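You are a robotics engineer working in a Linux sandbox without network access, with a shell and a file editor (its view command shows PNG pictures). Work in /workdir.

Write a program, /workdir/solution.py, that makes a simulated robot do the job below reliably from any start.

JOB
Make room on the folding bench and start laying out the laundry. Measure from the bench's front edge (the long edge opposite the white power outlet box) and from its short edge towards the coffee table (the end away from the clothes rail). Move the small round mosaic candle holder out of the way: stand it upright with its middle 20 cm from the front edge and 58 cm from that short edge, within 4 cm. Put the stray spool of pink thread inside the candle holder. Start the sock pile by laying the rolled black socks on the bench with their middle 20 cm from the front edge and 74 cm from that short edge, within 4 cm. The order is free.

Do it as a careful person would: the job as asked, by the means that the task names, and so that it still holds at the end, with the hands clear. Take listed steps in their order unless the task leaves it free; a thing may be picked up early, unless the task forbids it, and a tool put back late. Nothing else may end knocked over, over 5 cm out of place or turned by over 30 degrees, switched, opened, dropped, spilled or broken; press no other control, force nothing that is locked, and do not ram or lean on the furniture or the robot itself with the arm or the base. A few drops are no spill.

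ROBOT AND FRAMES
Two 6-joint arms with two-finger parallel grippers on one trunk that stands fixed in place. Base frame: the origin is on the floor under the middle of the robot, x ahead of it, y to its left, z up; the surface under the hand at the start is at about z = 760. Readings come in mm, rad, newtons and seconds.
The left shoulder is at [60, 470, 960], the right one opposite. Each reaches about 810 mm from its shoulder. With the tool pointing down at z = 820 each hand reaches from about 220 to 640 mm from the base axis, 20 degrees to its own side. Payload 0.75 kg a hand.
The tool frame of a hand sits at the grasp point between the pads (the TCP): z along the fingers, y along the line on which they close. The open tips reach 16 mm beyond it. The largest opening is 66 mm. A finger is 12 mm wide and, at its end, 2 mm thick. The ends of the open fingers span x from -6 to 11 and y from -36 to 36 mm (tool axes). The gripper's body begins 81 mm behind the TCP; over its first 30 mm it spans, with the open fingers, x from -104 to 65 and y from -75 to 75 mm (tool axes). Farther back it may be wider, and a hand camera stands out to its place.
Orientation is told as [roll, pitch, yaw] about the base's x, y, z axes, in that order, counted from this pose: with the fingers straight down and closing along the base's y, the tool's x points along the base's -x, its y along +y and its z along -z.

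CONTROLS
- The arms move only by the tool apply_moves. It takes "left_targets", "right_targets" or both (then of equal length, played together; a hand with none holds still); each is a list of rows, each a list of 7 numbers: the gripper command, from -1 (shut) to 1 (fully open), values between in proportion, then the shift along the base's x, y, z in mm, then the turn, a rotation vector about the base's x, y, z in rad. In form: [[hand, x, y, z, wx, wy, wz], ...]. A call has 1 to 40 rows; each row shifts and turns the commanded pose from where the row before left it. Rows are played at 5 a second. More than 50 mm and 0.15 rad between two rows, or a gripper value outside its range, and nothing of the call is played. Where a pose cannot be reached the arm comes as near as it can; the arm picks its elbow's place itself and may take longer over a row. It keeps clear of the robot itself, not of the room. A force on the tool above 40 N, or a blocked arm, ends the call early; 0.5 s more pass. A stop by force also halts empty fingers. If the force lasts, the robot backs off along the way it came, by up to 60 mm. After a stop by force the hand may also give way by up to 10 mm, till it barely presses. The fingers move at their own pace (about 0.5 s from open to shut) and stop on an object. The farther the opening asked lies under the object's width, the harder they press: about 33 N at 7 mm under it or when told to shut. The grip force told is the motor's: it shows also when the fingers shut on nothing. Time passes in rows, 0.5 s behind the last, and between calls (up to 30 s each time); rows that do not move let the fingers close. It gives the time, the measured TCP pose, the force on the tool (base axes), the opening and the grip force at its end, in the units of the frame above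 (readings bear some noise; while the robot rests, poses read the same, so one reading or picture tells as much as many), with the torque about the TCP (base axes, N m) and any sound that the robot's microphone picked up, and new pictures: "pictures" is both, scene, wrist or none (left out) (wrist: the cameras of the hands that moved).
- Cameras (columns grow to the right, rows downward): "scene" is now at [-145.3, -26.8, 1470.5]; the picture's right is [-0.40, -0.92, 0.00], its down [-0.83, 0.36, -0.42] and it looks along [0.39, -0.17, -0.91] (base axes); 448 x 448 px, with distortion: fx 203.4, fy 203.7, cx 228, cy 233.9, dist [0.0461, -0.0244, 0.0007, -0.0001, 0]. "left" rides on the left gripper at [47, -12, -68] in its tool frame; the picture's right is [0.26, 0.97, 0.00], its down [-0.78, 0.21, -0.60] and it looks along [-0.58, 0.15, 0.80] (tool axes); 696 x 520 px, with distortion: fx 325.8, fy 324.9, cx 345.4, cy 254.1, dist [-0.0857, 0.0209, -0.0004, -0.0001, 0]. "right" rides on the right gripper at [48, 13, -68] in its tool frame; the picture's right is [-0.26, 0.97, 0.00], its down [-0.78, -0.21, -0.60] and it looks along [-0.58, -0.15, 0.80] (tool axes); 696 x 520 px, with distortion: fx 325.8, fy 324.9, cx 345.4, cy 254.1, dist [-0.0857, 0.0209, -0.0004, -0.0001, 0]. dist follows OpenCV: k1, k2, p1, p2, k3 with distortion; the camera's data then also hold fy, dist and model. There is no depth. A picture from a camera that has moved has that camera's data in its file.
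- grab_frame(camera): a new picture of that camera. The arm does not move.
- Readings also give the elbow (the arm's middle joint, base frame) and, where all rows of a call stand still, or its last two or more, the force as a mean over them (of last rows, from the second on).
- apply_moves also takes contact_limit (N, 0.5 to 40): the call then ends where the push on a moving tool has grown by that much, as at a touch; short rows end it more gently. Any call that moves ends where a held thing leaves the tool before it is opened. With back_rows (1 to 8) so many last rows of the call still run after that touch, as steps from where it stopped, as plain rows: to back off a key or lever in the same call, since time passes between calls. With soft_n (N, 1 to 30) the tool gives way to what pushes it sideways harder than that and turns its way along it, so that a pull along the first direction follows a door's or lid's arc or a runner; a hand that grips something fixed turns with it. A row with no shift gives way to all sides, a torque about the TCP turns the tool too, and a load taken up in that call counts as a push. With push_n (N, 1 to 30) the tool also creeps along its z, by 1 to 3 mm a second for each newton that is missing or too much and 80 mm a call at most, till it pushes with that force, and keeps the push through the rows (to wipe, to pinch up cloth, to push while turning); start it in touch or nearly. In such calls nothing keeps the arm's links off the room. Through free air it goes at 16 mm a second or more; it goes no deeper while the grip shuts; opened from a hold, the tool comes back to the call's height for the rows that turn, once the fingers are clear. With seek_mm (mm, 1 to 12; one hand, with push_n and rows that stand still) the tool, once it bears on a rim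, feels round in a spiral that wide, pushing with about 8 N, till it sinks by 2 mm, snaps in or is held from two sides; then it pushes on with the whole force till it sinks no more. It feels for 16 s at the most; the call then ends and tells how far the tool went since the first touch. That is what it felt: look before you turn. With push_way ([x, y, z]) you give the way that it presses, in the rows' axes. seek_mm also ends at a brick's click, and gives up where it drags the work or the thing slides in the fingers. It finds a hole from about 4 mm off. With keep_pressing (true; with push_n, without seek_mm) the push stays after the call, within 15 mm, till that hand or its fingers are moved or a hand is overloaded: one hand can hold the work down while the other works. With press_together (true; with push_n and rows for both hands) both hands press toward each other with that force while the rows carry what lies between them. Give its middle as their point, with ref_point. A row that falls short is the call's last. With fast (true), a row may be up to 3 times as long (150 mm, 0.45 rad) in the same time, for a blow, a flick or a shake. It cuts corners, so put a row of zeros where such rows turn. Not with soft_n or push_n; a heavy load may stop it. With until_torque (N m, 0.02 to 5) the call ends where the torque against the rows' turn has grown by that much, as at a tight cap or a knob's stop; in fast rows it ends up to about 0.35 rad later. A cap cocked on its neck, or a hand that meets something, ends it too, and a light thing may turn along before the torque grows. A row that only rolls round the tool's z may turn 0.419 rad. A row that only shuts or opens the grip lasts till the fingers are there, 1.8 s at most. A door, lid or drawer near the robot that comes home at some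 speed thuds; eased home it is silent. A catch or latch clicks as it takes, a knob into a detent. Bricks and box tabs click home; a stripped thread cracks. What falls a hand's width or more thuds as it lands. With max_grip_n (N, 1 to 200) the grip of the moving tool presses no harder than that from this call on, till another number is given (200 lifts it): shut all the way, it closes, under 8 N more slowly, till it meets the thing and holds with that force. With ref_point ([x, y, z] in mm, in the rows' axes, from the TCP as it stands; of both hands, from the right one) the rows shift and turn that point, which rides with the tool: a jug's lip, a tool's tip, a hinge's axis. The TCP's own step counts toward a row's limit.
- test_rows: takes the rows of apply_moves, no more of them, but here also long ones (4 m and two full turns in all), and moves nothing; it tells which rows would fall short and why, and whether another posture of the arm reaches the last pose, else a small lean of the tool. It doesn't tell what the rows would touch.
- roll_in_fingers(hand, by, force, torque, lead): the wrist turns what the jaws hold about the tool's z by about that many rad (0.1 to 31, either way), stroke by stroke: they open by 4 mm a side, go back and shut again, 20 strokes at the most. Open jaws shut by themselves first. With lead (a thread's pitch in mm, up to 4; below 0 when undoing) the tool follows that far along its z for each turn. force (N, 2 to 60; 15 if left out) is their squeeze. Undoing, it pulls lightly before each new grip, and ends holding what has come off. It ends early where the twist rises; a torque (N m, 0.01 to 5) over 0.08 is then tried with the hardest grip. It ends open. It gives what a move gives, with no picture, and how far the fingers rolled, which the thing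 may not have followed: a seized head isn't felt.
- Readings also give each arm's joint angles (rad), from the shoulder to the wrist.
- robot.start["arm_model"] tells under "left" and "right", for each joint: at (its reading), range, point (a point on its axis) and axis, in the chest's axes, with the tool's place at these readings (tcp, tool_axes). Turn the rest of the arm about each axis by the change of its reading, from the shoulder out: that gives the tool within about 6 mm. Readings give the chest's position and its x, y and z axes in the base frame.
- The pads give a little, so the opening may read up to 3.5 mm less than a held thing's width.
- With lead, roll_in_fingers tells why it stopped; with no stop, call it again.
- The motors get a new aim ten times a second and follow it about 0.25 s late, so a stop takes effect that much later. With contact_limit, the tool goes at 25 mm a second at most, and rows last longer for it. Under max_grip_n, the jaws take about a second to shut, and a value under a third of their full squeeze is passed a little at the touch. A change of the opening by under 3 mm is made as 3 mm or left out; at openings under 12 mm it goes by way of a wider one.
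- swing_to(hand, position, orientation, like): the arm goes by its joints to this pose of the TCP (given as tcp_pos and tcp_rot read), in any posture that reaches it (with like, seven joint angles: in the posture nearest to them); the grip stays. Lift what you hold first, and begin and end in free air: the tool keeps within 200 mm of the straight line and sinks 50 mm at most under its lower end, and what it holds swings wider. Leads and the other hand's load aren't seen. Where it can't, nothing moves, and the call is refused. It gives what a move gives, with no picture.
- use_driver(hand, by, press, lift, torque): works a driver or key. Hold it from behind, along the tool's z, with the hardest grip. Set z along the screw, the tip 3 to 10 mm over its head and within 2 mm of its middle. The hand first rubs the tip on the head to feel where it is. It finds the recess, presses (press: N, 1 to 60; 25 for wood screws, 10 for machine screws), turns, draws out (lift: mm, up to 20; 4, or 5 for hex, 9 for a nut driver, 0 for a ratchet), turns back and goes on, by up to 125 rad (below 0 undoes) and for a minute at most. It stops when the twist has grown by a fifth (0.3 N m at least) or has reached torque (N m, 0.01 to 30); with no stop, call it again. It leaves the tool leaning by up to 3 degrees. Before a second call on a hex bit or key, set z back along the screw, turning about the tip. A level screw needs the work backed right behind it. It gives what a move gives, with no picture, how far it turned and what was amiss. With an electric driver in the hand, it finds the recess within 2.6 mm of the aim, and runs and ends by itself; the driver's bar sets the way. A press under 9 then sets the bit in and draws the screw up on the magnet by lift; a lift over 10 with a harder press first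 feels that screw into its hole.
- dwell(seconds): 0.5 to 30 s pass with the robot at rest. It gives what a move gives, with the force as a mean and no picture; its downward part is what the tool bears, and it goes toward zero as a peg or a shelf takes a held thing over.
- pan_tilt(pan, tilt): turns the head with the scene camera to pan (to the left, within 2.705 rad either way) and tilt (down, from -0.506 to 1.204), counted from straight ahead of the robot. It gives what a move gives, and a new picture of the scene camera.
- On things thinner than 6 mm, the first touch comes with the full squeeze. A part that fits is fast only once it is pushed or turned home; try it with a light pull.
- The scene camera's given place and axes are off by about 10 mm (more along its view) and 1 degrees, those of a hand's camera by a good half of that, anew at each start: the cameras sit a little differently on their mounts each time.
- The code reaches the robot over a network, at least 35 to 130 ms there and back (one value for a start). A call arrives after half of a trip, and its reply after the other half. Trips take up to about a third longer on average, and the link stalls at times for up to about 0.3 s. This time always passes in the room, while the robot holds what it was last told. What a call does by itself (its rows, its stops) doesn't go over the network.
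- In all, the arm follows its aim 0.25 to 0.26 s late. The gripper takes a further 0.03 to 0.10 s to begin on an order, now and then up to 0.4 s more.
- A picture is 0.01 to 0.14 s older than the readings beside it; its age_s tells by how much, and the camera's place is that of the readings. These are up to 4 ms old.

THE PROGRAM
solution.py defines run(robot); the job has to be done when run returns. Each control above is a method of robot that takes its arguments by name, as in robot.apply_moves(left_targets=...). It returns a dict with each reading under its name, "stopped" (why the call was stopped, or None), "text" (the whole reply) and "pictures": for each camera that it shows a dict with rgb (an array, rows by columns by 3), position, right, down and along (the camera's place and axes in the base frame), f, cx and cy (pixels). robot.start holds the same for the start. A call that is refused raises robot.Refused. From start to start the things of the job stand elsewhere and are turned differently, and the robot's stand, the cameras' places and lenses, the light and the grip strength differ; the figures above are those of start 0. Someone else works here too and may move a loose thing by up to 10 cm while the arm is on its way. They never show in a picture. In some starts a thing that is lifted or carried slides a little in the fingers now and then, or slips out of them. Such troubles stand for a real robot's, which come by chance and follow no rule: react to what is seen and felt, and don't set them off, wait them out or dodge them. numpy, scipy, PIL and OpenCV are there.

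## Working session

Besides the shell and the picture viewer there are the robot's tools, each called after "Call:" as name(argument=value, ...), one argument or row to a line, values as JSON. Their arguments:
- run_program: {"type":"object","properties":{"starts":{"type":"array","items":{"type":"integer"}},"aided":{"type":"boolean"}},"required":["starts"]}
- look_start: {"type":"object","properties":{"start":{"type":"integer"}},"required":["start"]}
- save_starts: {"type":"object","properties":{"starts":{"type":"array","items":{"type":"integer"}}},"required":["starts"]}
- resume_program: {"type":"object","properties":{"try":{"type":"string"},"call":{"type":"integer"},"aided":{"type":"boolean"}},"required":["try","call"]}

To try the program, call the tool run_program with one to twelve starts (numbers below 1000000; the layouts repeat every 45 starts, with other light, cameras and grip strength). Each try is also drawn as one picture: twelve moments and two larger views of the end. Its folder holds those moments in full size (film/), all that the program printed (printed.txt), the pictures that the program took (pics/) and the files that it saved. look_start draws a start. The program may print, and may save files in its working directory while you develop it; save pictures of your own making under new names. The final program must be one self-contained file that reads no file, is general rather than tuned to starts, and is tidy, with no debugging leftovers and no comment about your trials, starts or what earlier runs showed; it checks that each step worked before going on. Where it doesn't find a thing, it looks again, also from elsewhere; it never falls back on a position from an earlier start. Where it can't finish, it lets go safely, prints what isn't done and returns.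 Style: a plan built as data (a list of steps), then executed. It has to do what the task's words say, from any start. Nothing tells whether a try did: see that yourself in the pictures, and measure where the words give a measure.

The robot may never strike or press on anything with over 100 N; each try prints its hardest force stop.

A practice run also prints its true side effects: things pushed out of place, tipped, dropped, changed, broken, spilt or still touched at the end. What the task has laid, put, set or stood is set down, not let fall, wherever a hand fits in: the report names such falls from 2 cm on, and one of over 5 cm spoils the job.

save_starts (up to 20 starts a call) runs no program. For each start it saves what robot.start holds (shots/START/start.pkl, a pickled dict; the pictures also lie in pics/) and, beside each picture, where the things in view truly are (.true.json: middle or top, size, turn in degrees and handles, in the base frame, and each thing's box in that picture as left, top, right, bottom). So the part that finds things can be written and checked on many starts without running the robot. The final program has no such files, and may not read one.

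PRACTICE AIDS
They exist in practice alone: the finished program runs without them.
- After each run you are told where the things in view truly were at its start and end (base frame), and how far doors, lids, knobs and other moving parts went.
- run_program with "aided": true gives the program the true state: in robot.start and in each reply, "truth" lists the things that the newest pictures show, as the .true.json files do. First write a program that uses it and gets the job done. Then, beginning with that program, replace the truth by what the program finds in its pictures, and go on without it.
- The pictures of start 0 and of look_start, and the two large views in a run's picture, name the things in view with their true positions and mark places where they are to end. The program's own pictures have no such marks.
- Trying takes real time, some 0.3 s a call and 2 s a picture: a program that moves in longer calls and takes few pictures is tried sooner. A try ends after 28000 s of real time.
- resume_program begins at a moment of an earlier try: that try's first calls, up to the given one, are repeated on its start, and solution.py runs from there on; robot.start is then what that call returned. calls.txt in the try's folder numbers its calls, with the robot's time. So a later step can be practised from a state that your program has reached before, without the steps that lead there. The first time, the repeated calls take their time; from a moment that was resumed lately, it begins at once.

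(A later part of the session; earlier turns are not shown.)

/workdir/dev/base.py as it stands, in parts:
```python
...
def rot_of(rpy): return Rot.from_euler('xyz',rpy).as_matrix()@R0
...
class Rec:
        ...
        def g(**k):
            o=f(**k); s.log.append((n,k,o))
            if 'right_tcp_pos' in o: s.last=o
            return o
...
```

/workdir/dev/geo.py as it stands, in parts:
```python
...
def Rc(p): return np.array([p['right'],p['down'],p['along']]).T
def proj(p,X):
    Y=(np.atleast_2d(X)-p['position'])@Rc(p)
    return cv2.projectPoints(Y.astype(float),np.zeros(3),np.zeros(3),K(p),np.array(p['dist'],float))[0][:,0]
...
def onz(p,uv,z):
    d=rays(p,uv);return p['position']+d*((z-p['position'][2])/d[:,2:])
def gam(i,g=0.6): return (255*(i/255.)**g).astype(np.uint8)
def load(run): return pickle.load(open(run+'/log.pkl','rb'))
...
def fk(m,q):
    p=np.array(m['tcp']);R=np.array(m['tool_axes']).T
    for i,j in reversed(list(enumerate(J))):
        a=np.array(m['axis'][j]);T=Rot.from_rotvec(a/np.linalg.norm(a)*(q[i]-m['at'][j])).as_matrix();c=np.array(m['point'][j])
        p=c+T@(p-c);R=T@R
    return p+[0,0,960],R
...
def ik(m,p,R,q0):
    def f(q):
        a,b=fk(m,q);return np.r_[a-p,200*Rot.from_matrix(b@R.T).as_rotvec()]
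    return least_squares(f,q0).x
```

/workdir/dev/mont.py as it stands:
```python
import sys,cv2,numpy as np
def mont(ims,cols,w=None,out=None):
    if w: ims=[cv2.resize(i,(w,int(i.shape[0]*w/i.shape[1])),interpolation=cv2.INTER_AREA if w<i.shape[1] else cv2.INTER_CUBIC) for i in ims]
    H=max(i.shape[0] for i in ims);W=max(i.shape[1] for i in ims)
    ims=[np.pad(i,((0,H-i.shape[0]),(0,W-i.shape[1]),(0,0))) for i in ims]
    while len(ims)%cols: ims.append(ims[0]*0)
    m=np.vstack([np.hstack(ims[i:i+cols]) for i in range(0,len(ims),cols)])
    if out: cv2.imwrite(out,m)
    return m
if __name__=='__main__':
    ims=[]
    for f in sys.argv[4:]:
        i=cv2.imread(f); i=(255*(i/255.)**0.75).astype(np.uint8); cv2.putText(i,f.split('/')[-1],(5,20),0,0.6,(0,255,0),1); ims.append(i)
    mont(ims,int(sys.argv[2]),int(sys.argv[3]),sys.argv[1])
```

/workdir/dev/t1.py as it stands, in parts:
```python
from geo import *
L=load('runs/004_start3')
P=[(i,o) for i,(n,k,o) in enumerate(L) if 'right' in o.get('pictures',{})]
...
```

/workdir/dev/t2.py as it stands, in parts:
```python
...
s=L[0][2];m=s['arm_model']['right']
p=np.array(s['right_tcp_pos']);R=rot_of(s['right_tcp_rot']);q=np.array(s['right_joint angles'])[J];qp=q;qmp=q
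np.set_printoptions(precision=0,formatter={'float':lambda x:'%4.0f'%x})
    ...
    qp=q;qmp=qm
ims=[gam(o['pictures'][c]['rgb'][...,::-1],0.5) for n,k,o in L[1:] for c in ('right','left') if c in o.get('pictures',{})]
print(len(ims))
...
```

View /workdir/view/a.png

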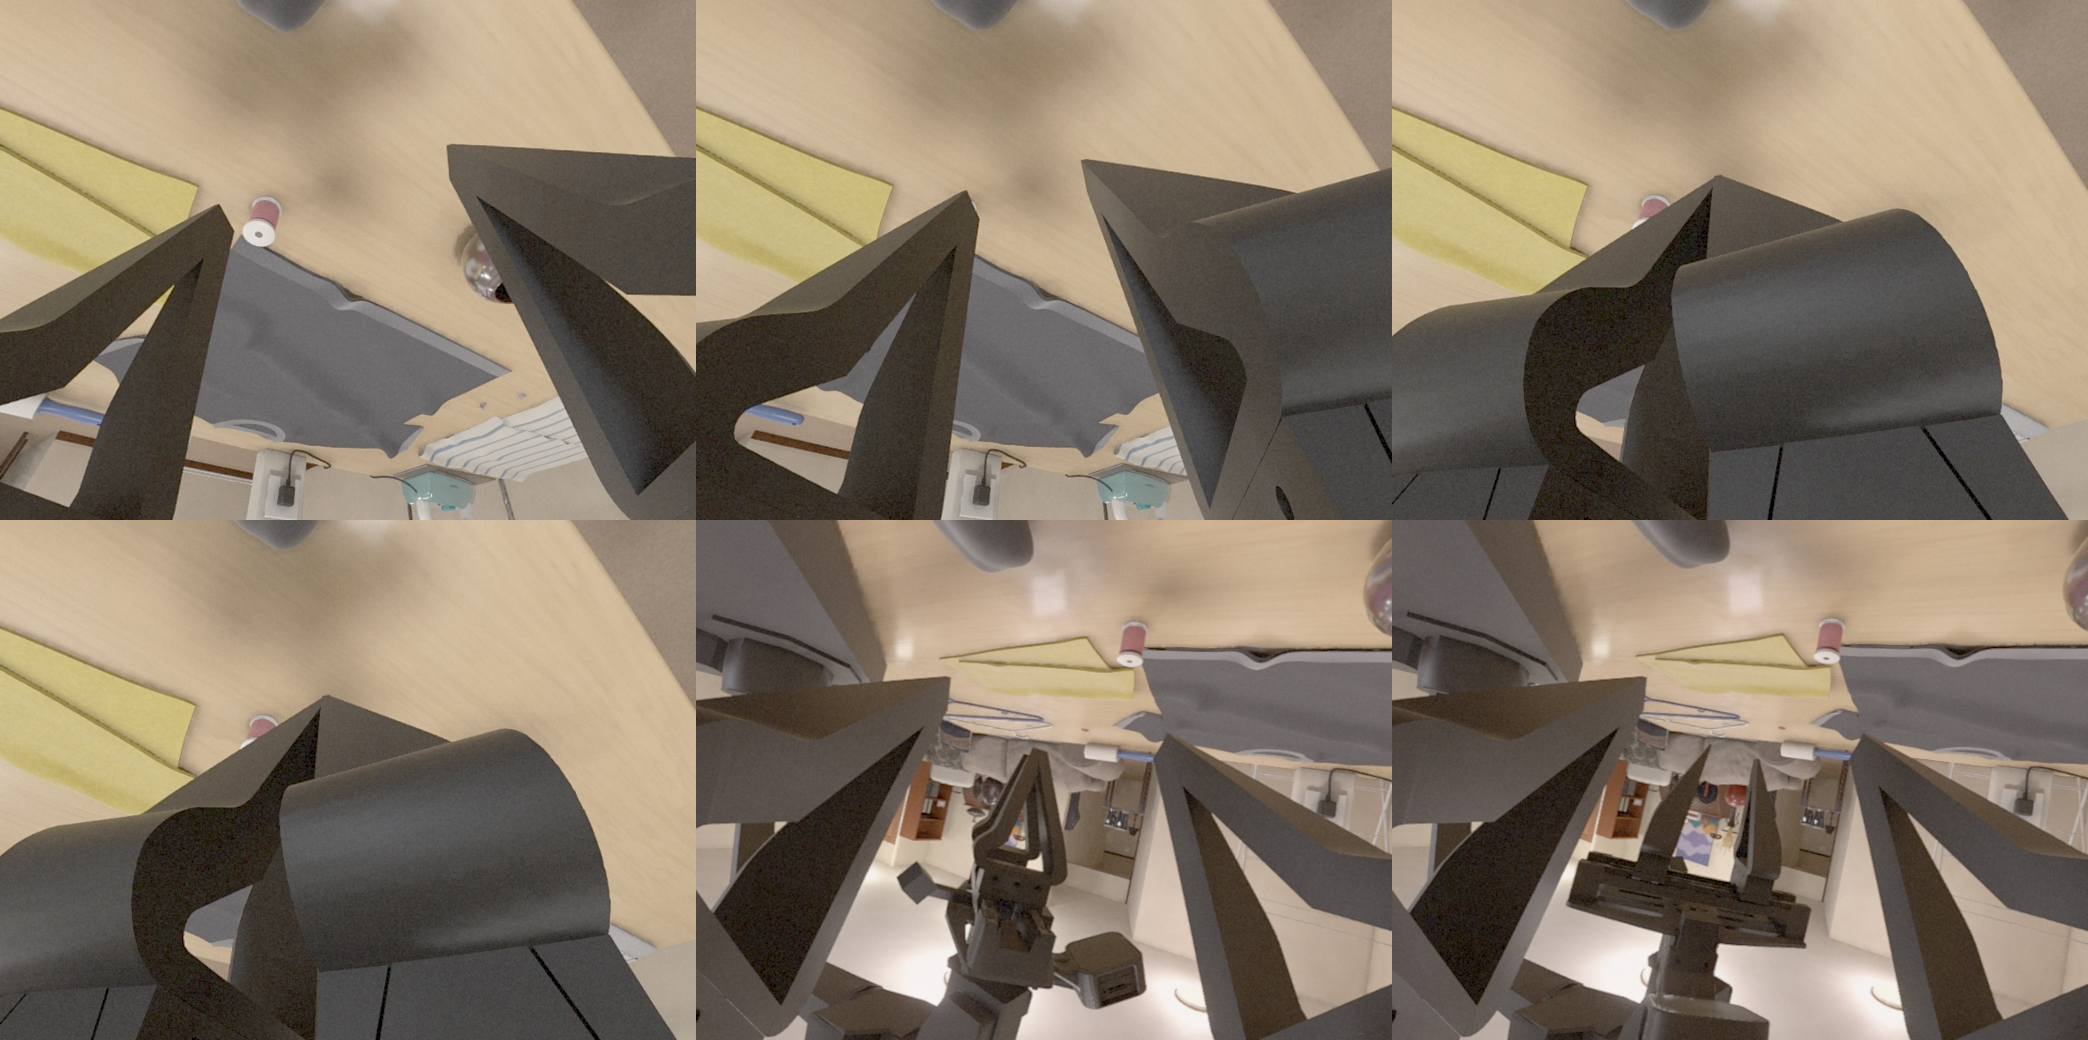

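```bash
cd /workdir && cat > dev/t3.py <<'E'
from geo import *
from scipy import ndimage as ni
L=load('runs/004_start3')
P={i:o for i,(n,k,o) in enumerate(L) if 'right' in o.get('pictures',{})}
s=696/600
seeds={7:[(284,113,21),(265,196,12)],8:[(285,133,29),(264,231,15)],9:[(290,167,39),(265,274,17)],11:[None,(281,111,16)],12:[None,(286,155,23)],13:[None,(288,172,28)],19:[(285,81,23),(262,142,11)],22:[(287,143,35),(257,279,18)]}
def edge(im,c,r,sg):
    a=np.linspace(0,2*np.pi,72,endpoint=False);rr=np.arange(0.7,1.3,0.005)*r
    X=c[0]+np.cos(a)[:,None]*rr;Y=c[1]+np.sin(a)[:,None]*rr
    v=ni.map_coordinates(ni.gaussian_filter(im,0.8),[Y,X],order=3);g=np.gradient(v,axis=1)*sg;k=g.argmax(1)
    return np.c_[X[range(72),k],Y[range(72),k]]
E={}
for i,sd in seeds.items():
    p=P[i]['pictures']['right'];rgb=p['rgb'].astype(float);E[i]=[]
    for j,x in enumerate(sd):
        if x is None:E[i].append(None);continue
        E[i].append(edge(np.minimum(rgb[...,0],50) if j==0 else rgb[...,2]/(rgb[...,0]+5),np.array(x[:2])*s,x[2]*s,1 if j==0 else -1))
C=[np.array([418,-168,827.5]),np.array([517,-152,803.])]
def cam(i,w,t):
    o=P[i];p=dict(o['pictures']['right']);T=Rot.from_rotvec(w).as_matrix();c=np.array(o['right_tcp_pos'])
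    p['position']=c+t+T@(p['position']-c)
    for k in('right','down','along'):p[k]=T@p[k]
    return p
def res(x,ids):
    out=[]
    for i in ids:
        p=cam(i,x[:3],x[3:6])
        for j in (0,1):
            if E[i][j] is not None: out.append(np.linalg.norm(onz(p,E[i][j],C[j][2])-C[j],axis=1)-x[6+j])
    return np.concatenate(out)
for ids in ([7,8,9],[7,8,9,11,12,13],list(seeds)):
    r=least_squares(res,[0,0,0,0,0,0,19.5,14],args=(ids,),loss='soft_l1',f_scale=0.3);x=r.x
    print(ids,np.degrees(x[:3]),x[3:],np.median(abs(r.fun)))
    if len(ids)==3:x0=x
for i in seeds:
    p=cam(i,x0[:3],x0[3:6]);o=[]
    for j in(0,1):
        if E[i][j] is None: continue
        r=least_squares(lambda c:np.linalg.norm(onz(p,E[i][j],c[2])-c,axis=1)-x0[6+j],C[j],loss='cauchy',f_scale=0.3);o.append((j,r.x-C[j]))
    print(i,o)
E
python3 dev/t3.py
```

```text
[7, 8, 9] [ 3.86  4.17 -4.  ] [-11.13  -6.23  12.44  19.56  14.84] 0.30485068907082624
[7, 8, 9, 11, 12, 13] [ 3.44  4.41 -4.09] [-9.42 -4.69 11.66 19.39 14.69] 0.6853346595074346
[7, 8, 9, 11, 12, 13, 19, 22] [ 2.56  4.66 -4.17] [-6.83 -2.39  7.95 18.88 14.17] 1.1818473344777258
7 [(0, array([ 0.33,  0.89, -2.85])), (1, array([ 2.89,  0.13, -4.73]))]
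8 [(0, array([ 0.11, -0.21, -0.31])), (1, array([ 0.45,  0.4 , -0.65]))]
9 [(0, array([-0.37, -0.58,  1.5 ])), (1, array([-5.83, -0.96,  5.1 ]))]
11 [(1, array([-1.58,  0.72, -7.95]))]
12 [(1, array([-0.82, -1.39, -4.4 ]))]
13 [(1, array([-0.94, -1.51, -1.61]))]
19 [(0, array([2.33, 7.67, 5.36])), (1, array([-0.21,  5.82,  8.23]))]
22 [(0, array([-2.98, -1.59, -4.84])), (1, array([-1.18, -1.64, -5.55]))]
```

```bash
cd /workdir && cat > dev/t2.py <<'E'
from geo import *
for run in ['runs/004_start3','runs/005_start0']:
    L=load(run)
    s=L[0][2];m=s['arm_model']['right']
    p=np.array(s['right_tcp_pos']);R=rot_of(s['right_tcp_rot']);q=np.array(s['right_joint angles'])[J];qp=q;qmp=q
    D=[];fe=[]
    for i,(n,k,o) in enumerate(L):
        if 'right_targets' not in k:continue
        for r in k.get('right_targets',[]):
            p=p+r[1:4];R=Rot.from_rotvec(r[4:]).as_matrix()@R
        q=ik(m,p,R,q);qm=np.array(o['right_joint angles'])[J]
        fe.append(fk(m,qm)[0]-o['right_tcp_pos'])
        D.append((qm-qmp,q-qm,np.hypot(p[0]-60,p[1]+470),p[2]))
        qp=q;qmp=qm
    print(run,'fk err',np.abs(fe).max(0))
    for j in range(6):
        for sg in (1,-1):
            v=sorted((int(d[2]),int(1000*d[1][j])) for d in D if d[0][j]*sg>0.02)
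            if j in(1,2):print(j,sg,' '.join('%d:%d'%x for x in v))
            else: print(j,sg,[x[1] for x in v])
E
python3 dev/t2.py; cat >> dev/t3.py <<'E'
print('joint model')
m=L[0][2]['arm_model']['right']
o=P[7];p=o['pictures']['right'];Rt=rot_of(o['right_tcp_rot']);mt=Rt.T@(p['position']-o['right_tcp_pos']);mR=Rt.T@Rc(p)
def cam2(i,x):
    o=P[i];p=dict(o['pictures']['right']);a,R=fk(m,np.array(o['right_joint angles'])[J]+x[:6])
    p['position']=a+R@(mt+x[8:11]);M=R@Rot.from_rotvec(x[11:14]).as_matrix()@mR
    p['right'],p['down'],p['along']=M.T
    return p
def res2(x):
    out=[x[:6]/0.05,x[8:11]/4,x[11:14]/0.01]
    for i in seeds:
        p=cam2(i,x)
        for j in (0,1):
            if E[i][j] is not None: out.append(np.linalg.norm(onz(p,E[i][j],C[j][2])-C[j],axis=1)-x[6+j])
    return np.concatenate(out)
r=least_squares(res2,[0,0,0,0,0,0,19.5,14,0,0,0,0,0,0],loss='soft_l1',f_scale=1);x=r.x
print(np.degrees(x[:6]),x[6:11],np.degrees(x[11:]),np.median(abs(r.fun)))
for i in seeds:
    p=cam2(i,x);o=[]
    for j in(0,1):
        if E[i][j] is None: continue
        r=least_squares(lambda c:np.linalg.norm(onz(p,E[i][j],c[2])-c,axis=1)-x[6+j],C[j],loss='cauchy',f_scale=0.3);o.append((j,r.x-C[j]))
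    q=np.array(P[i]['right_joint angles'])[J];a,A=fk(m,q);b,B=fk(m,q+x[:6])
    print(i,o,b-a,np.degrees(Rot.from_matrix(B@A.T).as_rotvec()))
E
python3 dev/t3.py | sed -n '/joint model/,$p'
```

```text
joint model
[-1.39 -0.81  0.35  4.36  1.52  1.35] [19.26 14.64  5.69  1.06 -4.9 ] [-0.16 -0.14  0.05] 0.25206882954978305
7 [(0, array([ 0.08, -0.24, -0.76])), (1, array([ 0.89,  0.3 , -1.19]))] [-7.97 -1.39  5.39] [ 2.66  3.61 -2.83]
8 [(0, array([-0.2 , -0.08,  0.42])), (1, array([-0.25,  0.33,  0.25]))] [-7.04 -1.33  5.4 ] [ 2.56  3.54 -3.8 ]
9 [(0, array([-0.61, -0.42,  1.55])), (1, array([-7.45, -2.41,  6.68]))] [-6.14 -1.52  5.43] [ 2.4   3.4  -4.43]
11 [(1, array([ 1.01,  0.4 , -4.5 ]))] [-6.02 -2.55  6.7 ] [ 2.85  3.3  -1.7 ]
12 [(1, array([ 0.89,  0.14, -2.03]))] [-5.47 -1.58  6.88] [ 2.91  3.33 -3.15]
13 [(1, array([ 0.07,  0.01, -0.08]))] [-5.01 -1.66  6.67] [ 2.89  3.31 -3.65]
19 [(0, array([ 2.83,  2.15, -2.92])), (1, array([ 0.76,  0.23, -0.61]))] [-3.43 -5.38  0.57] [ 2.92  3.83 -4.38]
22 [(0, array([-0.28,  0.01,  0.17])), (1, array([-0.18,  0.35,  1.45]))] [-5.95 -1.05  7.78] [ 2.33  3.34 -3.2 ]Traceback (most recent call last):
  File "/workdir/dev/t2.py", line 11, in <module>
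    q=ik(m,p,R,q);qm=np.array(o['right_joint angles'])[J]
                              ~^^^^^^^^^^^^^^^^^^^^^^
KeyError: 'right_joint angles'
```

```bash
cd /workdir && sed -i "s/if 'right_targets' not in k:continue/if 'right_targets' not in k or n!='apply_moves':continue/" dev/t2.py && python3 dev/t2.py; cat > dev/t4.py <<'E'
from geo import *
ims=[]
for s in range(12):
    d=pickle.load(open(f'shots/{s}/start.pkl','rb'));p=d['pictures']['right'];R=rot_of(d['right_tcp_rot'])
    w=d['right_width']/2+1
    uv=proj(p,np.array(d['right_tcp_pos'])+np.array([[6,-w,16],[6,w,16]])@R.T)
    print(s,R.T@(p['position']-d['right_tcp_pos']),R.T@p['along'],p['f'],p['cx'],p['cy'],p['dist'][:2],d['right_tcp_pos'],d['left_tcp_pos'])
    im=p['rgb'][...,::-1].copy()
    for u in uv:cv2.circle(im,tuple(u.round().astype(int)),4,(0,255,0),-1)
    ims.append(im)
mont(ims,4,400,'view/a.png')
E
python3 dev/t4.py
```

```text
runs/004_start3 fk err [0.75 0.52 0.5 ]
0 1 [10, 4]
0 -1 [1, -2, -3]
1 1 320:1888 320:1960 332:6 388:2214 468:6 468:8 468:9 498:684 556:7 556:38
1 -1 320:1650 320:1688 398:1701 398:1958 468:-33 498:814
2 1 320:-3954 320:-3803 320:-3463 388:-4490 398:-3961 468:-4 468:0 498:-1726 556:-14 556:-3
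2 -1 320:-3404 332:-5 398:-3496 468:-21 468:-16 498:-1387 556:-88 556:-21
3 1 [-9]
3 -1 [46]
4 1 [1727, 2, 1775, 7, 705, 11, 47]
4 -1 [1757, 1928, 2006, 2284, 2010, 1, 2, 12, 876, 6, 9]
5 1 [-45, 2]
5 -1 [1, 9]
runs/005_start0 fk err [0.63 0.69 0.82]
0 1 [3, 10, 1, 0, 3, 2]
0 -1 [-1, 5, -1, 0, 0, -2, 3, 0, 0, 0]
1 1 299:25 300:19 308:24 319:21 321:21 474:12 510:7 510:7 514:8 514:11
1 -1 292:-5 292:-5 300:-10 300:-8 301:-8 504:-31 510:-33
2 1 291:-5 299:-4 300:0 300:1 497:-6 504:-10 507:3 510:0 514:-12
2 -1 292:-19 292:-18 300:-18 300:-17 308:-24 319:-17 474:-25 510:-25 510:-15 514:-23 517:-16 518:-27 518:-27
3 1 []
3 -1 []
4 1 [0, 1, 0, 1, 3, 1, 13, 5, 11, 12]
4 -1 [-2, -1, -8, -9, -7, -2, -8, -2, 5, -2, -2, 6, 4]
5 1 [11, 18, 9, 11, 0, 6, 10]
5 -1 [9, 14, 5, 7, 5, 4, 4, 5]
0 [ 48.28  11.76 -67.43] [-0.58 -0.15  0.8 ] 325.8 345.4 254.1 [-0.09  0.02] [320.7, -268.3, 1133.0] [385.0, 634.7, 1057.9]
1 [ 46.45  13.29 -67.32] [-0.58 -0.15  0.8 ] 325.8 345.4 254.1 [-0.09  0.02] [316.4, -273.5, 1073.2] [282.0, 69.3, 1072.3]
2 [ 46.36  12.38 -67.33] [-0.58 -0.15  0.8 ] 325.8 345.4 254.1 [-0.09  0.02] [286.5, -430.6, 1041.3] [289.8, -18.3, 1014.8]
3 [ 48.69  12.38 -67.31] [-0.58 -0.15  0.8 ] 325.8 345.4 254.1 [-0.09  0.02] [352.4, -418.8, 1046.1] [289.0, -23.0, 1012.0]
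4 [ 47.85  11.96 -67.39] [-0.58 -0.15  0.8 ] 325.8 345.4 254.1 [-0.09  0.02] [306.6, -359.4, 1054.8] [290.3, -4.1, 1042.4]
5 [ 46.61  13.23 -67.14] [-0.58 -0.15  0.8 ] 325.8 345.4 254.1 [-0.09  0.02] [371.0, -419.7, 1076.7] [288.7, -27.6, 1012.0]
6 [ 47.05  11.52 -67.45] [-0.58 -0.15  0.8 ] 325.8 345.4 254.1 [-0.09  0.02] [306.5, -285.2, 1143.5] [289.8, -9.7, 1011.8]
7 [ 46.49  11.96 -67.51] [-0.58 -0.15  0.8 ] 325.8 345.4 254.1 [-0.09  0.02] [377.5, -334.4, 1080.2] [349.8, 53.7, 1012.5]
8 [ 47.65  11.76 -67.63] [-0.58 -0.15  0.8 ] 325.8 345.4 254.1 [-0.09  0.02] [290.4, -201.9, 1121.3] [353.0, 26.1, 1011.9]
9 [ 48.58  11.76 -67.19] [-0.58 -0.15  0.8 ] 325.8 345.4 254.1 [-0.09  0.02] [358.1, -326.9, 1079.8] [288.9, -15.9, 1011.7]
10 [ 48.04  13.56 -67.23] [-0.58 -0.15  0.8 ] 325.8 345.4 254.1 [-0.09  0.02] [319.2, -270.8, 1130.0] [353.3, 25.9, 1011.9]
11 [ 46.38  11.76 -67.11] [-0.58 -0.15  0.8 ] 325.8 345.4 254.1 [-0.09  0.02] [404.7, -331.0, 1041.4] [289.9, 4.9, 1012.0]
```

View /workdir/view/a.png

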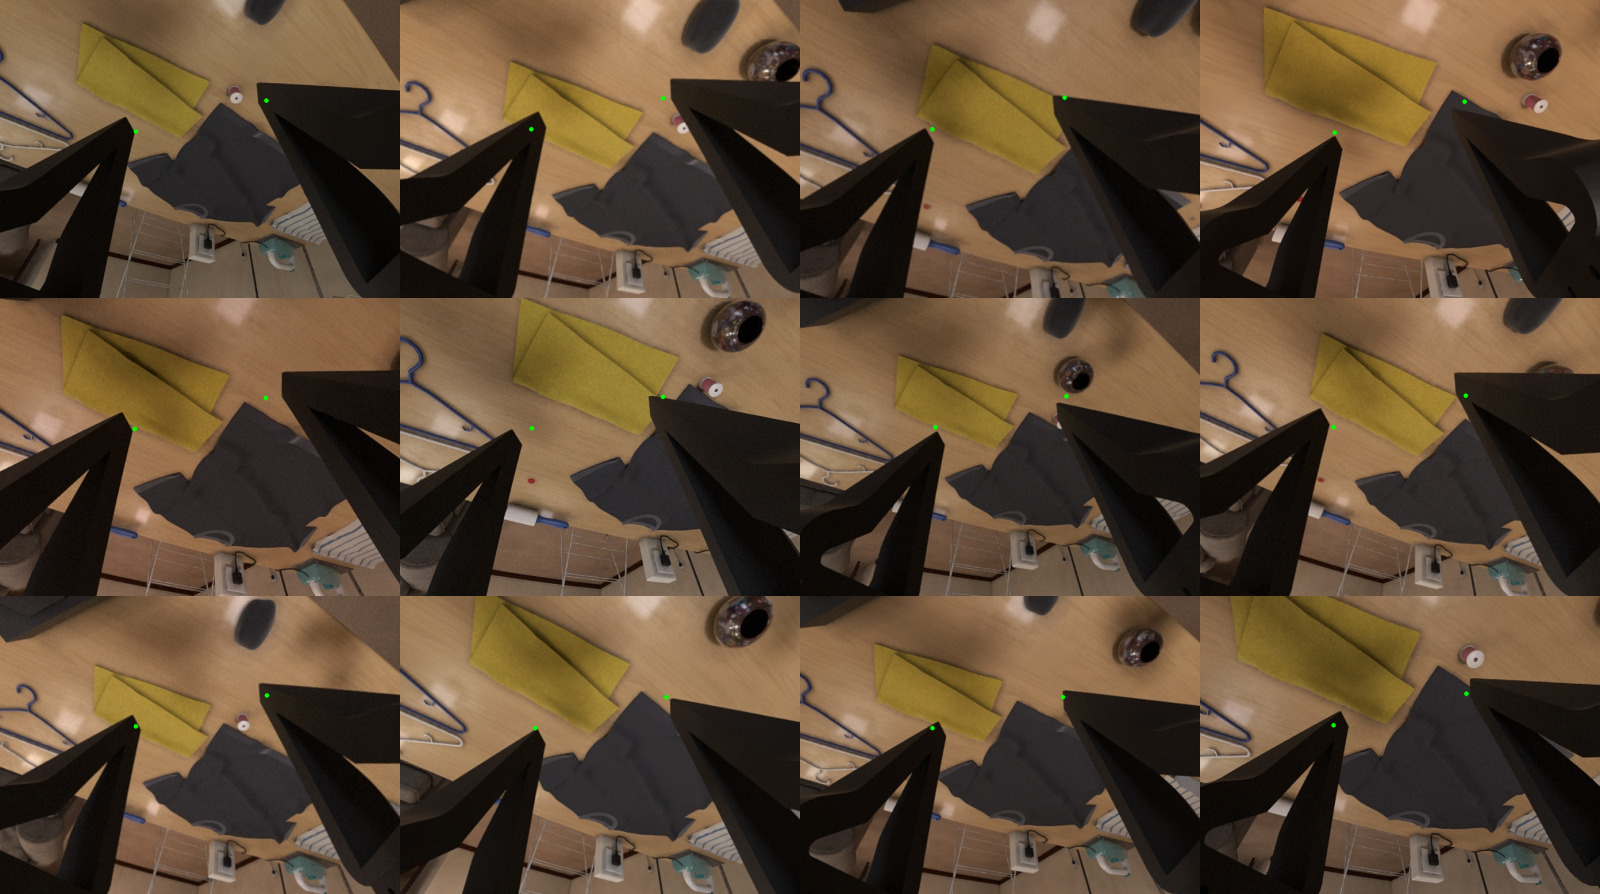

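```bash
cd /workdir && mkdir -p src && cat > src/10_head.py <<'E'
import cv2
import numpy as np
from scipy import ndimage
from scipy.optimize import least_squares
from scipy.spatial.transform import Rotation

BENCH_Z = 760.0
UP = np.array([0.0, 0.0, 1.0])
OPEN = 66.0
TIP = 16.0


class Trouble(Exception):
    """A move or a look did not go as planned."""


def turn(vector):
    return cv2.Rodrigues(np.asarray(vector, float))[0]


def turn_between(start, end):
    return Rotation.from_matrix(end @ start.T).as_rotvec()


def unit(vector):
    return vector / np.linalg.norm(vector, axis=-1, keepdims=True)


def level(heading):
    return np.array([np.cos(heading), np.sin(heading), 0.0])


def tool_axes(heading, lean=0.0, roll=0.0):
    """Fingers down, leaning toward the heading, or rolled so that they point to its left."""
    return turn(UP * heading) @ turn([0, -lean, 0]) @ turn([roll, 0, 0]) @ np.diag([-1.0, 1.0, -1.0])


E
cat > src/30_arm.py <<'E'
class Arm:
    JOINTS = [0, 1, 3, 4, 5, 6]
    SLACK = np.array([2.5, 15.0, 7.5, 2.0, 3.5, 3.0]) / 1000

    def __init__(self, robot, side):
        self.robot, self.side = robot, side
        model = robot.start["arm_model"][side]
        chest = np.array(robot.start["chest position"])
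        self.points = np.array(model["point"])[self.JOINTS] + chest
        self.axes = unit(np.array(model["axis"])[self.JOINTS])
        self.zero = np.array(model["at"])[self.JOINTS]
        self.limits = np.array(model["range"])[self.JOINTS]
        self.zero_pose = np.array(model["tcp"]) + chest, Rotation.from_matrix(np.transpose(model["tool_axes"])).as_matrix()
        self.shoulder = self.points[1]
        self.offsets = np.zeros(6)
        self.lead = np.zeros(6)
        self.opening = OPEN
        self.read(robot.start)

    def read(self, reply):
        self.joints = np.array(reply[self.side + "_joint angles"])[self.JOINTS]
        self.width = reply[self.side + "_width"]
        self.force = np.array(reply[self.side + "_wrist_force"])

    def chain(self, joints):
        """The tool's place, its axes and the Jacobian at these joint angles."""
        rotation, shift = np.eye(3), np.zeros(3)
        points, axes = [], []
        for point, axis, angle in zip(self.points, self.axes, joints - self.zero):
            points.append(rotation @ point + shift)
            axes.append(rotation @ axis)
            rotation = rotation @ turn(axis * angle)
            shift = points[-1] - rotation @ point
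        place = rotation @ self.zero_pose[0] + shift
        jacobian = np.vstack([np.cross(axes, place - np.array(points)).T, np.transpose(axes)])
        return place, rotation @ self.zero_pose[1], jacobian

    def pose(self):
        return self.chain(self.joints + self.offsets)[:2]

    def solve(self, place, axes, joints):
        weight = np.array([1, 1, 1, 200, 200, 200.0])
        for _ in range(40):
            at, now, jacobian = self.chain(joints + self.offsets)
            miss = np.r_[place - at, turn_between(now, axes)] * weight
            if np.linalg.norm(miss) < 0.1:
                return joints
            jacobian = jacobian * weight[:, None]
            change = np.linalg.solve(jacobian.T @ jacobian + 30 * np.eye(6), jacobian.T @ miss)
            joints = joints + change * min(1, 0.3 / np.abs(change).max())
        return None

    def move(self, place=None, axes=None, opening=None, step=25.0, touching=False, **options):
        start, start_axes = self.pose()
        shift = np.zeros(3) if place is None else place - start
        twist = np.zeros(3) if axes is None else turn_between(start_axes, axes)
        count = int(max(np.linalg.norm(shift) / step, np.linalg.norm(twist) / 0.11)) + 1
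        if opening is not None:
            self.opening = opening
        joints, lead, rows = self.joints, self.lead, []
        before = self.chain(joints + lead)
        for part in np.arange(1, count + 1) / count:
            aim = self.solve(start + shift * part, turn(twist * part) @ start_axes, joints)
            if aim is None:
                raise Trouble("a place is out of reach")
            lead = np.where(np.abs(aim - joints) * count > 0.0015, np.sign(aim - joints) * self.SLACK, lead)
            joints = aim
            after = self.chain(joints + lead)
            row = np.r_[after[0] - before[0], turn_between(before[1], after[1])]
            pieces = int(max(np.linalg.norm(row[:3]) / 48, np.linalg.norm(row[3:]) / 0.145)) + 1
            rows += [row / pieces] * pieces
            before = after
        was = self.joints
        reply = self.play(rows + [np.zeros(6)], **options)
        self.lead = joints + lead - self.joints
        if not touching:
            moved = np.abs(self.joints - was) > 0.004
            self.lead = np.where(moved, lead, np.clip(self.lead, -self.SLACK, self.SLACK))
        return reply

    def play(self, rows, **options):
        grip = 2 * self.opening / OPEN - 1
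        for first in range(0, len(rows), 40):
            targets = [[float(grip), *map(float, row)] for row in rows[first:first + 40]]
            reply = self.robot.apply_moves(**{self.side + "_targets": targets}, **options)
            self.read(reply)
            if reply["stopped"]:
                print("STOP", reply["stopped"])
                break
        return reply

    def jaws(self, opening, rows=3, **options):
        self.opening = opening
        return self.play([np.zeros(6)] * rows, **options)

    def reach(self, place, axes, within=1.2, **options):
        for n in range(4):
            self.move(place, axes, **options)
            at, now = self.pose()
            print("  reach", n, (at - place).round(1), turn_between(axes, now).round(3))
            if np.linalg.norm(at - place) < within:
                break


E
cat > dev/rec.py <<'E'

import pickle
np.set_printoptions(precision=2,suppress=True,linewidth=200)
class Rec:
    def __init__(s,robot):
        s.r=robot; s.log=[('start',{},robot.start)]; s.start=robot.start; s.Refused=robot.Refused; s.last=robot.start
    def __getattr__(s,n):
        f=getattr(s.r,n)
        def g(**k):
            o=f(**k); s.log.append((n,k,o)); s.last=o
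            return o
        return g
    def save(s): pickle.dump(s.log,open('log.pkl','wb'))
import builtins
_out=[]
def print(*a): _out.append('[%d] '%(len(_rec.log)-1)+' '.join(str(x) for x in a))
_run=run
def run(robot):
    global _rec
    _rec=Rec(robot); _out.clear()
    try: _run(_rec)
    finally:
        _rec.save(); open('out.txt','w').write('\n'.join(_out)+'\n')
E
cat > dev/exp_cal.py <<'E'
def run(robot):
    T={t['name']:t for t in robot.start['truth']}
    L=Arm(robot,'left');H=Arm(robot,'right')
    L.move(np.array([330,450,1060.]),tool_axes(0))
    H.move(np.array([380,-600,1100.]),tool_axes(-0.4))
    for pt in [(-0.1,0.7),(-0.3,1.2),(-0.8,0.9),(-1.3,1.2),(-1.3,0.6)]:
        robot.pan_tilt(pan=pt[0],tilt=pt[1])
    robot.pan_tilt(pan=-0.4,tilt=0.9)
    def hd(c): return np.arctan2(c[1]+470,c[0]-60)
    for p in ([300,-300,1080],[330,-150,1080],[430,-110,1050],[380,-30,1050]):
        H.move(np.array(p,float),tool_axes(hd(p),0.15),pictures='wrist')
    c=np.array(T['mosaic candle holder']['centre']);c[2]=828
    for dh,lean,roll,d in [(0,0,0,170),(0,0,0,100),(0,0,0,50),(0.8,0,0,70),(-0.8,0,0,70),(0,0,-0.35,80),(0,0,-0.7,120),(0,0,-0.7,60),(0.6,0,-0.7,70),(0,0,0.1,90),(0,0,0.7,70),(0,-0.25,0,90),(0,0.3,0,90)]:
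        R=tool_axes(hd(c)+dh,lean,roll)
        try: H.reach(c-R[:,2]*d,R)
        except Trouble: continue
        robot.grab_frame(camera='right')
    for name,z in (('thread spool',803),('rolled socks',806)):
        c=np.array(T[name]['centre']);c[2]=z
        for lean,d in [(0.15,170),(0.1,100),(0,65),(0.3,90),(0.3,170)]:
            R=tool_axes(hd(c),lean if z==803 else 0)
            try: H.reach(c-R[:,2]*d,R)
            except Trouble: continue
            robot.grab_frame(camera='right')
E
cat src/10_head.py src/30_arm.py dev/exp_cal.py dev/rec.py > solution.py
```

```text
(no output)
```

Call:
run_program(
  starts=[2,3,5,12,16,32],
  aided=true,
)

```text
start 2: the program ran to its end; ended at 94 s after 84 calls; force stops 0; side effects: none; picture: runs/006_start2/film.png
truly, at the start (base frame, mm): mosaic candle holder middle [295.0, -71.0, 794.0], turned 104.0 degrees; front of the bench top [283.0, -212.0, 760.0], turned -135.0 degrees; thread spool middle [460.0, -236.0, 781.0], turned 63.0 degrees; rolled socks middle [269.0, -166.0, 781.0]; washcloth middle [407.0, -461.0, 766.0], its own corners [[417.0, -295.0, 763.0], [242.0, -533.0, 763.0], [276.0, -499.0, 769.0], [509.0, -327.0, 763.0]], 59% lying open
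truly, at the end (base frame, mm): mosaic candle holder middle [295.0, -71.0, 794.0], turned 104.0 degrees; front of the bench top [283.0, -212.0, 760.0], turned -135.0 degrees; thread spool middle [460.0, -236.0, 781.0], turned 63.0 degrees; rolled socks middle [269.0, -166.0, 781.0]; washcloth middle [407.0, -461.0, 766.0], its own corners [[417.0, -295.0, 763.0], [242.0, -533.0, 763.0], [276.0, -499.0, 769.0], [509.0, -327.0, 763.0]], 59% lying open

start 3: the program ran to its end; ended at 100 s after 89 calls; force stops 0; side effects: none; picture: runs/006_start3/film.png
truly, at the start (base frame, mm): mosaic candle holder middle [418.0, -168.0, 794.0], turned 132.0 degrees; front of the bench top [247.0, -247.0, 760.0], turned -135.0 degrees; thread spool middle [517.0, -152.0, 781.0], turned 20.0 degrees; rolled socks middle [234.0, -201.0, 781.0]; washcloth middle [372.0, -497.0, 766.0], its own corners [[381.0, -330.0, 763.0], [207.0, -568.0, 763.0], [240.0, -535.0, 769.0], [474.0, -363.0, 763.0]], 59% lying open
truly, at the end (base frame, mm): mosaic candle holder middle [419.0, -100.0, 794.0], turned 120.0 degrees; front of the bench top [247.0, -247.0, 760.0], turned -135.0 degrees; thread spool middle [517.0, -152.0, 781.0], turned 20.0 degrees; rolled socks middle [234.0, -201.0, 781.0]; washcloth middle [372.0, -497.0, 766.0], its own corners [[381.0, -330.0, 763.0], [207.0, -568.0, 763.0], [240.0, -535.0, 769.0], [474.0, -363.0, 763.0]], 59% lying open

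start 5: the program ran to its end; ended at 117 s after 106 calls; force stops 0; side effects: none; picture: runs/006_start5/film.png
truly, at the start (base frame, mm): mosaic candle holder middle [419.0, -172.0, 794.0], turned 106.0 degrees; front of the bench top [318.0, -177.0, 760.0], turned -135.0 degrees; thread spool middle [522.0, -205.0, 781.0], turned -133.0 degrees; rolled socks middle [304.0, -130.0, 781.0]; washcloth middle [443.0, -426.0, 766.0], its own corners [[452.0, -259.0, 763.0], [277.0, -497.0, 763.0], [311.0, -464.0, 769.0], [544.0, -292.0, 763.0]], 59% lying open
truly, at the end (base frame, mm): mosaic candle holder middle [419.0, -172.0, 794.0], turned 106.0 degrees; front of the bench top [318.0, -177.0, 760.0], turned -135.0 degrees; thread spool middle [522.0, -205.0, 781.0], turned -133.0 degrees; rolled socks middle [304.0, -130.0, 781.0]; washcloth middle [443.0, -426.0, 766.0], its own corners [[452.0, -259.0, 763.0], [277.0, -497.0, 763.0], [311.0, -464.0, 769.0], [544.0, -292.0, 763.0]], 59% lying open

start 12: the program ran to its end; ended at 116 s after 108 calls; force stops 0; side effects: none; picture: runs/006_start12/film.png
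truly, at the start (base frame, mm): mosaic candle holder middle [383.0, -103.0, 794.0], turned 74.0 degrees; front of the bench top [318.0, -177.0, 760.0], turned -135.0 degrees; thread spool middle [548.0, -180.0, 781.0], turned 55.0 degrees; rolled socks middle [304.0, -130.0, 781.0]; washcloth middle [443.0, -426.0, 766.0], its own corners [[452.0, -259.0, 763.0], [277.0, -497.0, 763.0], [311.0, -464.0, 769.0], [544.0, -292.0, 763.0]], 59% lying open
truly, at the end (base frame, mm): mosaic candle holder middle [383.0, -103.0, 794.0], turned 74.0 degrees; front of the bench top [318.0, -177.0, 760.0], turned -135.0 degrees; thread spool middle [548.0, -180.0, 781.0], turned 55.0 degrees; rolled socks middle [304.0, -130.0, 781.0]; washcloth middle [443.0, -426.0, 766.0], its own corners [[452.0, -259.0, 763.0], [277.0, -497.0, 763.0], [311.0, -464.0, 769.0], [544.0, -292.0, 763.0]], 59% lying open

start 16: the program ran to its end; ended at 101 s after 92 calls; force stops 0; side effects: none; picture: runs/006_start16/film.png
truly, at the start (base frame, mm): mosaic candle holder middle [392.0, -36.0, 794.0], turned -125.0 degrees; front of the bench top [318.0, -177.0, 760.0], turned -135.0 degrees; thread spool middle [494.0, -182.0, 781.0], turned 53.0 degrees; rolled socks middle [304.0, -130.0, 781.0]; washcloth middle [443.0, -426.0, 766.0], its own corners [[452.0, -259.0, 763.0], [277.0, -497.0, 763.0], [311.0, -464.0, 769.0], [544.0, -292.0, 763.0]], 59% lying open
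truly, at the end (base frame, mm): mosaic candle holder middle [392.0, -36.0, 794.0], turned -125.0 degrees; front of the bench top [318.0, -177.0, 760.0], turned -135.0 degrees; thread spool middle [494.0, -182.0, 781.0], turned 53.0 degrees; rolled socks middle [304.0, -130.0, 781.0]; washcloth middle [443.0, -426.0, 766.0], its own corners [[452.0, -259.0, 763.0], [277.0, -497.0, 763.0], [311.0, -464.0, 769.0], [544.0, -292.0, 763.0]], 59% lying open

start 32: the program ran to its end; ended at 96 s after 86 calls; force stops 0; side effects: none; picture: runs/006_start32/film.png
truly, at the start (base frame, mm): mosaic candle holder middle [458.0, -62.0, 794.0], turned 120.0 degrees; front of the bench top [318.0, -177.0, 760.0], turned -135.0 degrees; thread spool middle [503.0, -202.0, 781.0], turned -73.0 degrees; rolled socks middle [304.0, -130.0, 781.0]; washcloth middle [443.0, -426.0, 766.0], its own corners [[452.0, -259.0, 763.0], [277.0, -497.0, 763.0], [311.0, -464.0, 769.0], [544.0, -292.0, 763.0]], 59% lying open
truly, at the end (base frame, mm): mosaic candle holder middle [497.0, -19.0, 794.0], turned 120.0 degrees; front of the bench top [318.0, -177.0, 760.0], turned -135.0 degrees; thread spool middle [503.0, -202.0, 781.0], turned -73.0 degrees; rolled socks middle [304.0, -130.0, 781.0]; washcloth middle [443.0, -426.0, 766.0], its own corners [[452.0, -259.0, 763.0], [277.0, -497.0, 763.0], [311.0, -464.0, 769.0], [544.0, -292.0, 763.0]], 59% lying open
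```

```bash
cd /workdir && sed -n 1,40p runs/006_start5/out.txt | paste - - && cat > src/20_view.py <<'E'
class View:
    """A picture together with the place and axes of the camera that took it."""

    def __init__(self, picture, position=None, axes=None):
        self.rgb = picture["rgb"].astype(np.float32)
        self.lens = np.array([[picture["f"], 0, picture["cx"]],
                              [0, picture.get("fy", picture["f"]), picture["cy"]], [0, 0, 1.0]])
        self.dist = np.array(picture.get("dist", np.zeros(5)), float)
        self.position = np.array(picture["position"]) if position is None else position
        self.axes = np.transpose([picture[k] for k in ("right", "down", "along")]) if axes is None else axes
        self.clear = np.ones(self.rgb.shape[:2], np.uint8)

    def pixels(self, points):
        local = (np.asarray(points) - self.position) @ self.axes
        x, y = np.moveaxis(local[..., :2] / np.maximum(local[..., 2:], 1.0), -1, 0)
        k1, k2, p1, p2, k3 = self.dist
        r = np.minimum(x * x + y * y, 2.8)
        gain = 1 + r * (k1 + r * (k2 + r * k3))
        bent = np.stack([x * gain + 2 * p1 * x * y + p2 * (r + 2 * x * x),
                         y * gain + 2 * p2 * x * y + p1 * (r + 2 * y * y)], -1)
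        return bent * np.diag(self.lens)[:2] + self.lens[:2, 2]

    def rays(self, pixels):
        flat = cv2.undistortPoints(np.array(pixels, float).reshape(-1, 1, 2), self.lens, self.dist)[:, 0]
        return unit(np.c_[flat, np.ones(len(flat))]) @ self.axes.T

    def drop(self, points, height):
        """Where the lines of sight through the points meet a level plane."""
        sight = np.asarray(points) - self.position
        return self.position + sight * (height - self.position[2]) / sight[..., 2:]

    def sample(self, points):
        """The colours at a grid of points, and which of them are in plain sight."""
        where = np.clip(self.pixels(points), -9, 5000).astype(np.float32)
        return (cv2.remap(self.rgb, where, None, cv2.INTER_LINEAR),
                cv2.remap(self.clear, where, None, cv2.INTER_NEAREST) > 0)

    def hide(self, points, margin=0):
        """Marks what lies behind the convex hull of the points as out of sight."""
        hull = cv2.convexHull(np.clip(self.pixels(points), -4000, 4000).astype(np.int32))
        cv2.fillConvexPoly(self.clear, hull, 0)
        cv2.polylines(self.clear, [hull], True, 0, 2 * margin + 1)


def grid(centre, half, cell):
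    """A level square of points; rows run along y and columns along x."""
    steps = np.arange(-half, half + cell / 2, cell)
    x, y = np.meshgrid(steps, steps)
    return centre + np.stack([x, y, 0 * x], -1)


E
cat > dev/t5.py <<'E'
from geo import *
for s in (3,32):
    L=load(f'runs/006_start{s}');prev=None
    for i,(n,k,o) in enumerate(L):
        T={t['name']:t for t in o.get('truth',[])}
        h=T.get('mosaic candle holder')
        if h and (h['centre'],h['yaw'])!=prev: prev=(h['centre'],h['yaw']);print(s,i,n,o['t'],prev,o['right_tcp_pos'],o['right_tcp_rot'])
L=load('runs/006_start5')
ims=[]
for i,(n,k,o) in enumerate(L):
    if i and 'right' in o['pictures']:
        im=gam(o['pictures']['right']['rgb'][...,::-1],0.75).copy();cv2.putText(im,str(i),(5,40),0,1.3,(0,255,0),2);ims.append(im)
mont(ims,6,300,'view/a.png')
E
python3 dev/t5.py
```

```text
[13]   reach 0 [ 0.3 -0.7 -2.1] [-0.    0.01  0.  ]	[14]   reach 1 [-0.4  0.2 -0.3] [-0. -0.  0.]
[16]   reach 0 [-1.3 -2.5  8.3] [ 0.01 -0.01 -0.  ]	[17]   reach 1 [-0.3 -0.5 -2. ] [-0.  0. -0.]
[18]   reach 2 [ 0.8  1.7 -2. ] [ 0. -0.  0.]	[19]   reach 3 [-0.5  0.6 -1. ] [-0.  0.  0.]
[21]   reach 0 [-2.4 -2.2  4.7] [ 0. -0. -0.]	[22]   reach 1 [-0.4 -0.5 -1.6] [-0.  0.  0.]
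[23]   reach 2 [-0.  -0.9 -1.2] [-0.01  0.   -0.01]	[24]   reach 3 [ 0.5  0.9 -0.6] [0. 0. 0.]
[26]   reach 0 [ 0.2  1.1 -6.4] [0.   0.02 0.01]	[27]   reach 1 [ 1.6 -0.6  1.1] [-0. -0.  0.]
[28]   reach 2 [-0.5  0.1  0.2] [-0.  0.  0.]	[30]   reach 0 [-1.2 -2.1  5.8] [-0.04 -0.01 -0.  ]
[31]   reach 1 [1.8 2.6 1.4] [-0. -0.  0.]	[32]   reach 2 [-1.4  0.9 -2.3] [-0.01  0.01  0.  ]
[33]   reach 3 [-0.6 -0.  -3.3] [-0.  0.  0.]	[35]   reach 0 [ 1.3 -0.2  5.7] [0.02 0.01 0.01]
[36]   reach 1 [ 0.8 -0.7 -0.3] [-0.   -0.   -0.01]	[38]   reach 0 [-1.6  0.5 -1.8] [-0.    0.01  0.01]
[39]   reach 1 [ 1.4 -0.1  0.1] [-0. -0.  0.]	[40]   reach 2 [ 0.3  0.1 -1.6] [ 0.  0. -0.]
[41]   reach 3 [ 0.2 -0.8 -1.1] [-0.01  0.   -0.  ]	[43]   reach 0 [-1.2 -2.4  2.6] [ 0.   -0.01 -0.  ]
[44]   reach 1 [-0.4 -0.1 -0.5] [0. 0. 0.]	[46]   reach 0 [ 0.3  1.4 -1.2] [-0.    0.02 -0.01]
[47]   reach 1 [-0.3 -0.4 -0.4] [ 0.01  0.   -0.  ]	[49]   reach 0 [1.5 1.7 2.3] [-0.01 -0.01 -0.01]
[50]   reach 1 [-0.  -0.5 -1.6] [-0.01  0.   -0.  ]	[51]   reach 2 [ 0.5 -0.1 -1.9] [ 0.  0. -0.]
[52]   reach 3 [-1.3 -1.3 -3. ] [-0.    0.01 -0.  ]	[54]   reach 0 [0.3 0.2 5.6] [ 0.   -0.   -0.02]
[55]   reach 1 [-0.8  0.7  0.4] [-0. -0. -0.]	[57]   reach 0 [ 1.7 -1.3 -1.1] [0.   0.01 0.01]
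[58]   reach 1 [ 0.8  0.5 -0.6] [-0.  0.  0.]	[60]   reach 0 [-1.5  0.8 -0.8] [-0.01  0.01  0.  ]
[61]   reach 1 [ 0.9 -1.2  0.4] [ 0. -0.  0.]	[62]   reach 2 [0.1 0.1 1. ] [ 0.01 -0.01 -0.01]
[64]   reach 0 [ 0.7  1.4 -0.5] [-0.  0. -0.]	[65]   reach 1 [ 1.5  0.2 -3.5] [-0.  0. -0.]
3 0 start 0.0 ([418.0, -168.0, 794.0], 132.0) [352.4, -418.8, 1046.1] [-0.004, 0.009, 0.001]
3 21 apply_moves 34.0 ([419.0, -100.0, 794.0], 120.0) [417.8, -167.8, 877.4] [0.0, 0.005, 0.701]
32 0 start 0.0 ([458.0, -62.0, 794.0], 120.0) [385.4, -345.3, 1097.1] [-0.002, 0.007, 0.002]
32 17 apply_moves 30.1 ([497.0, -19.0, 794.0], 120.0) [456.5, -65.2, 872.5] [-0.005, 0.007, 0.803]
```

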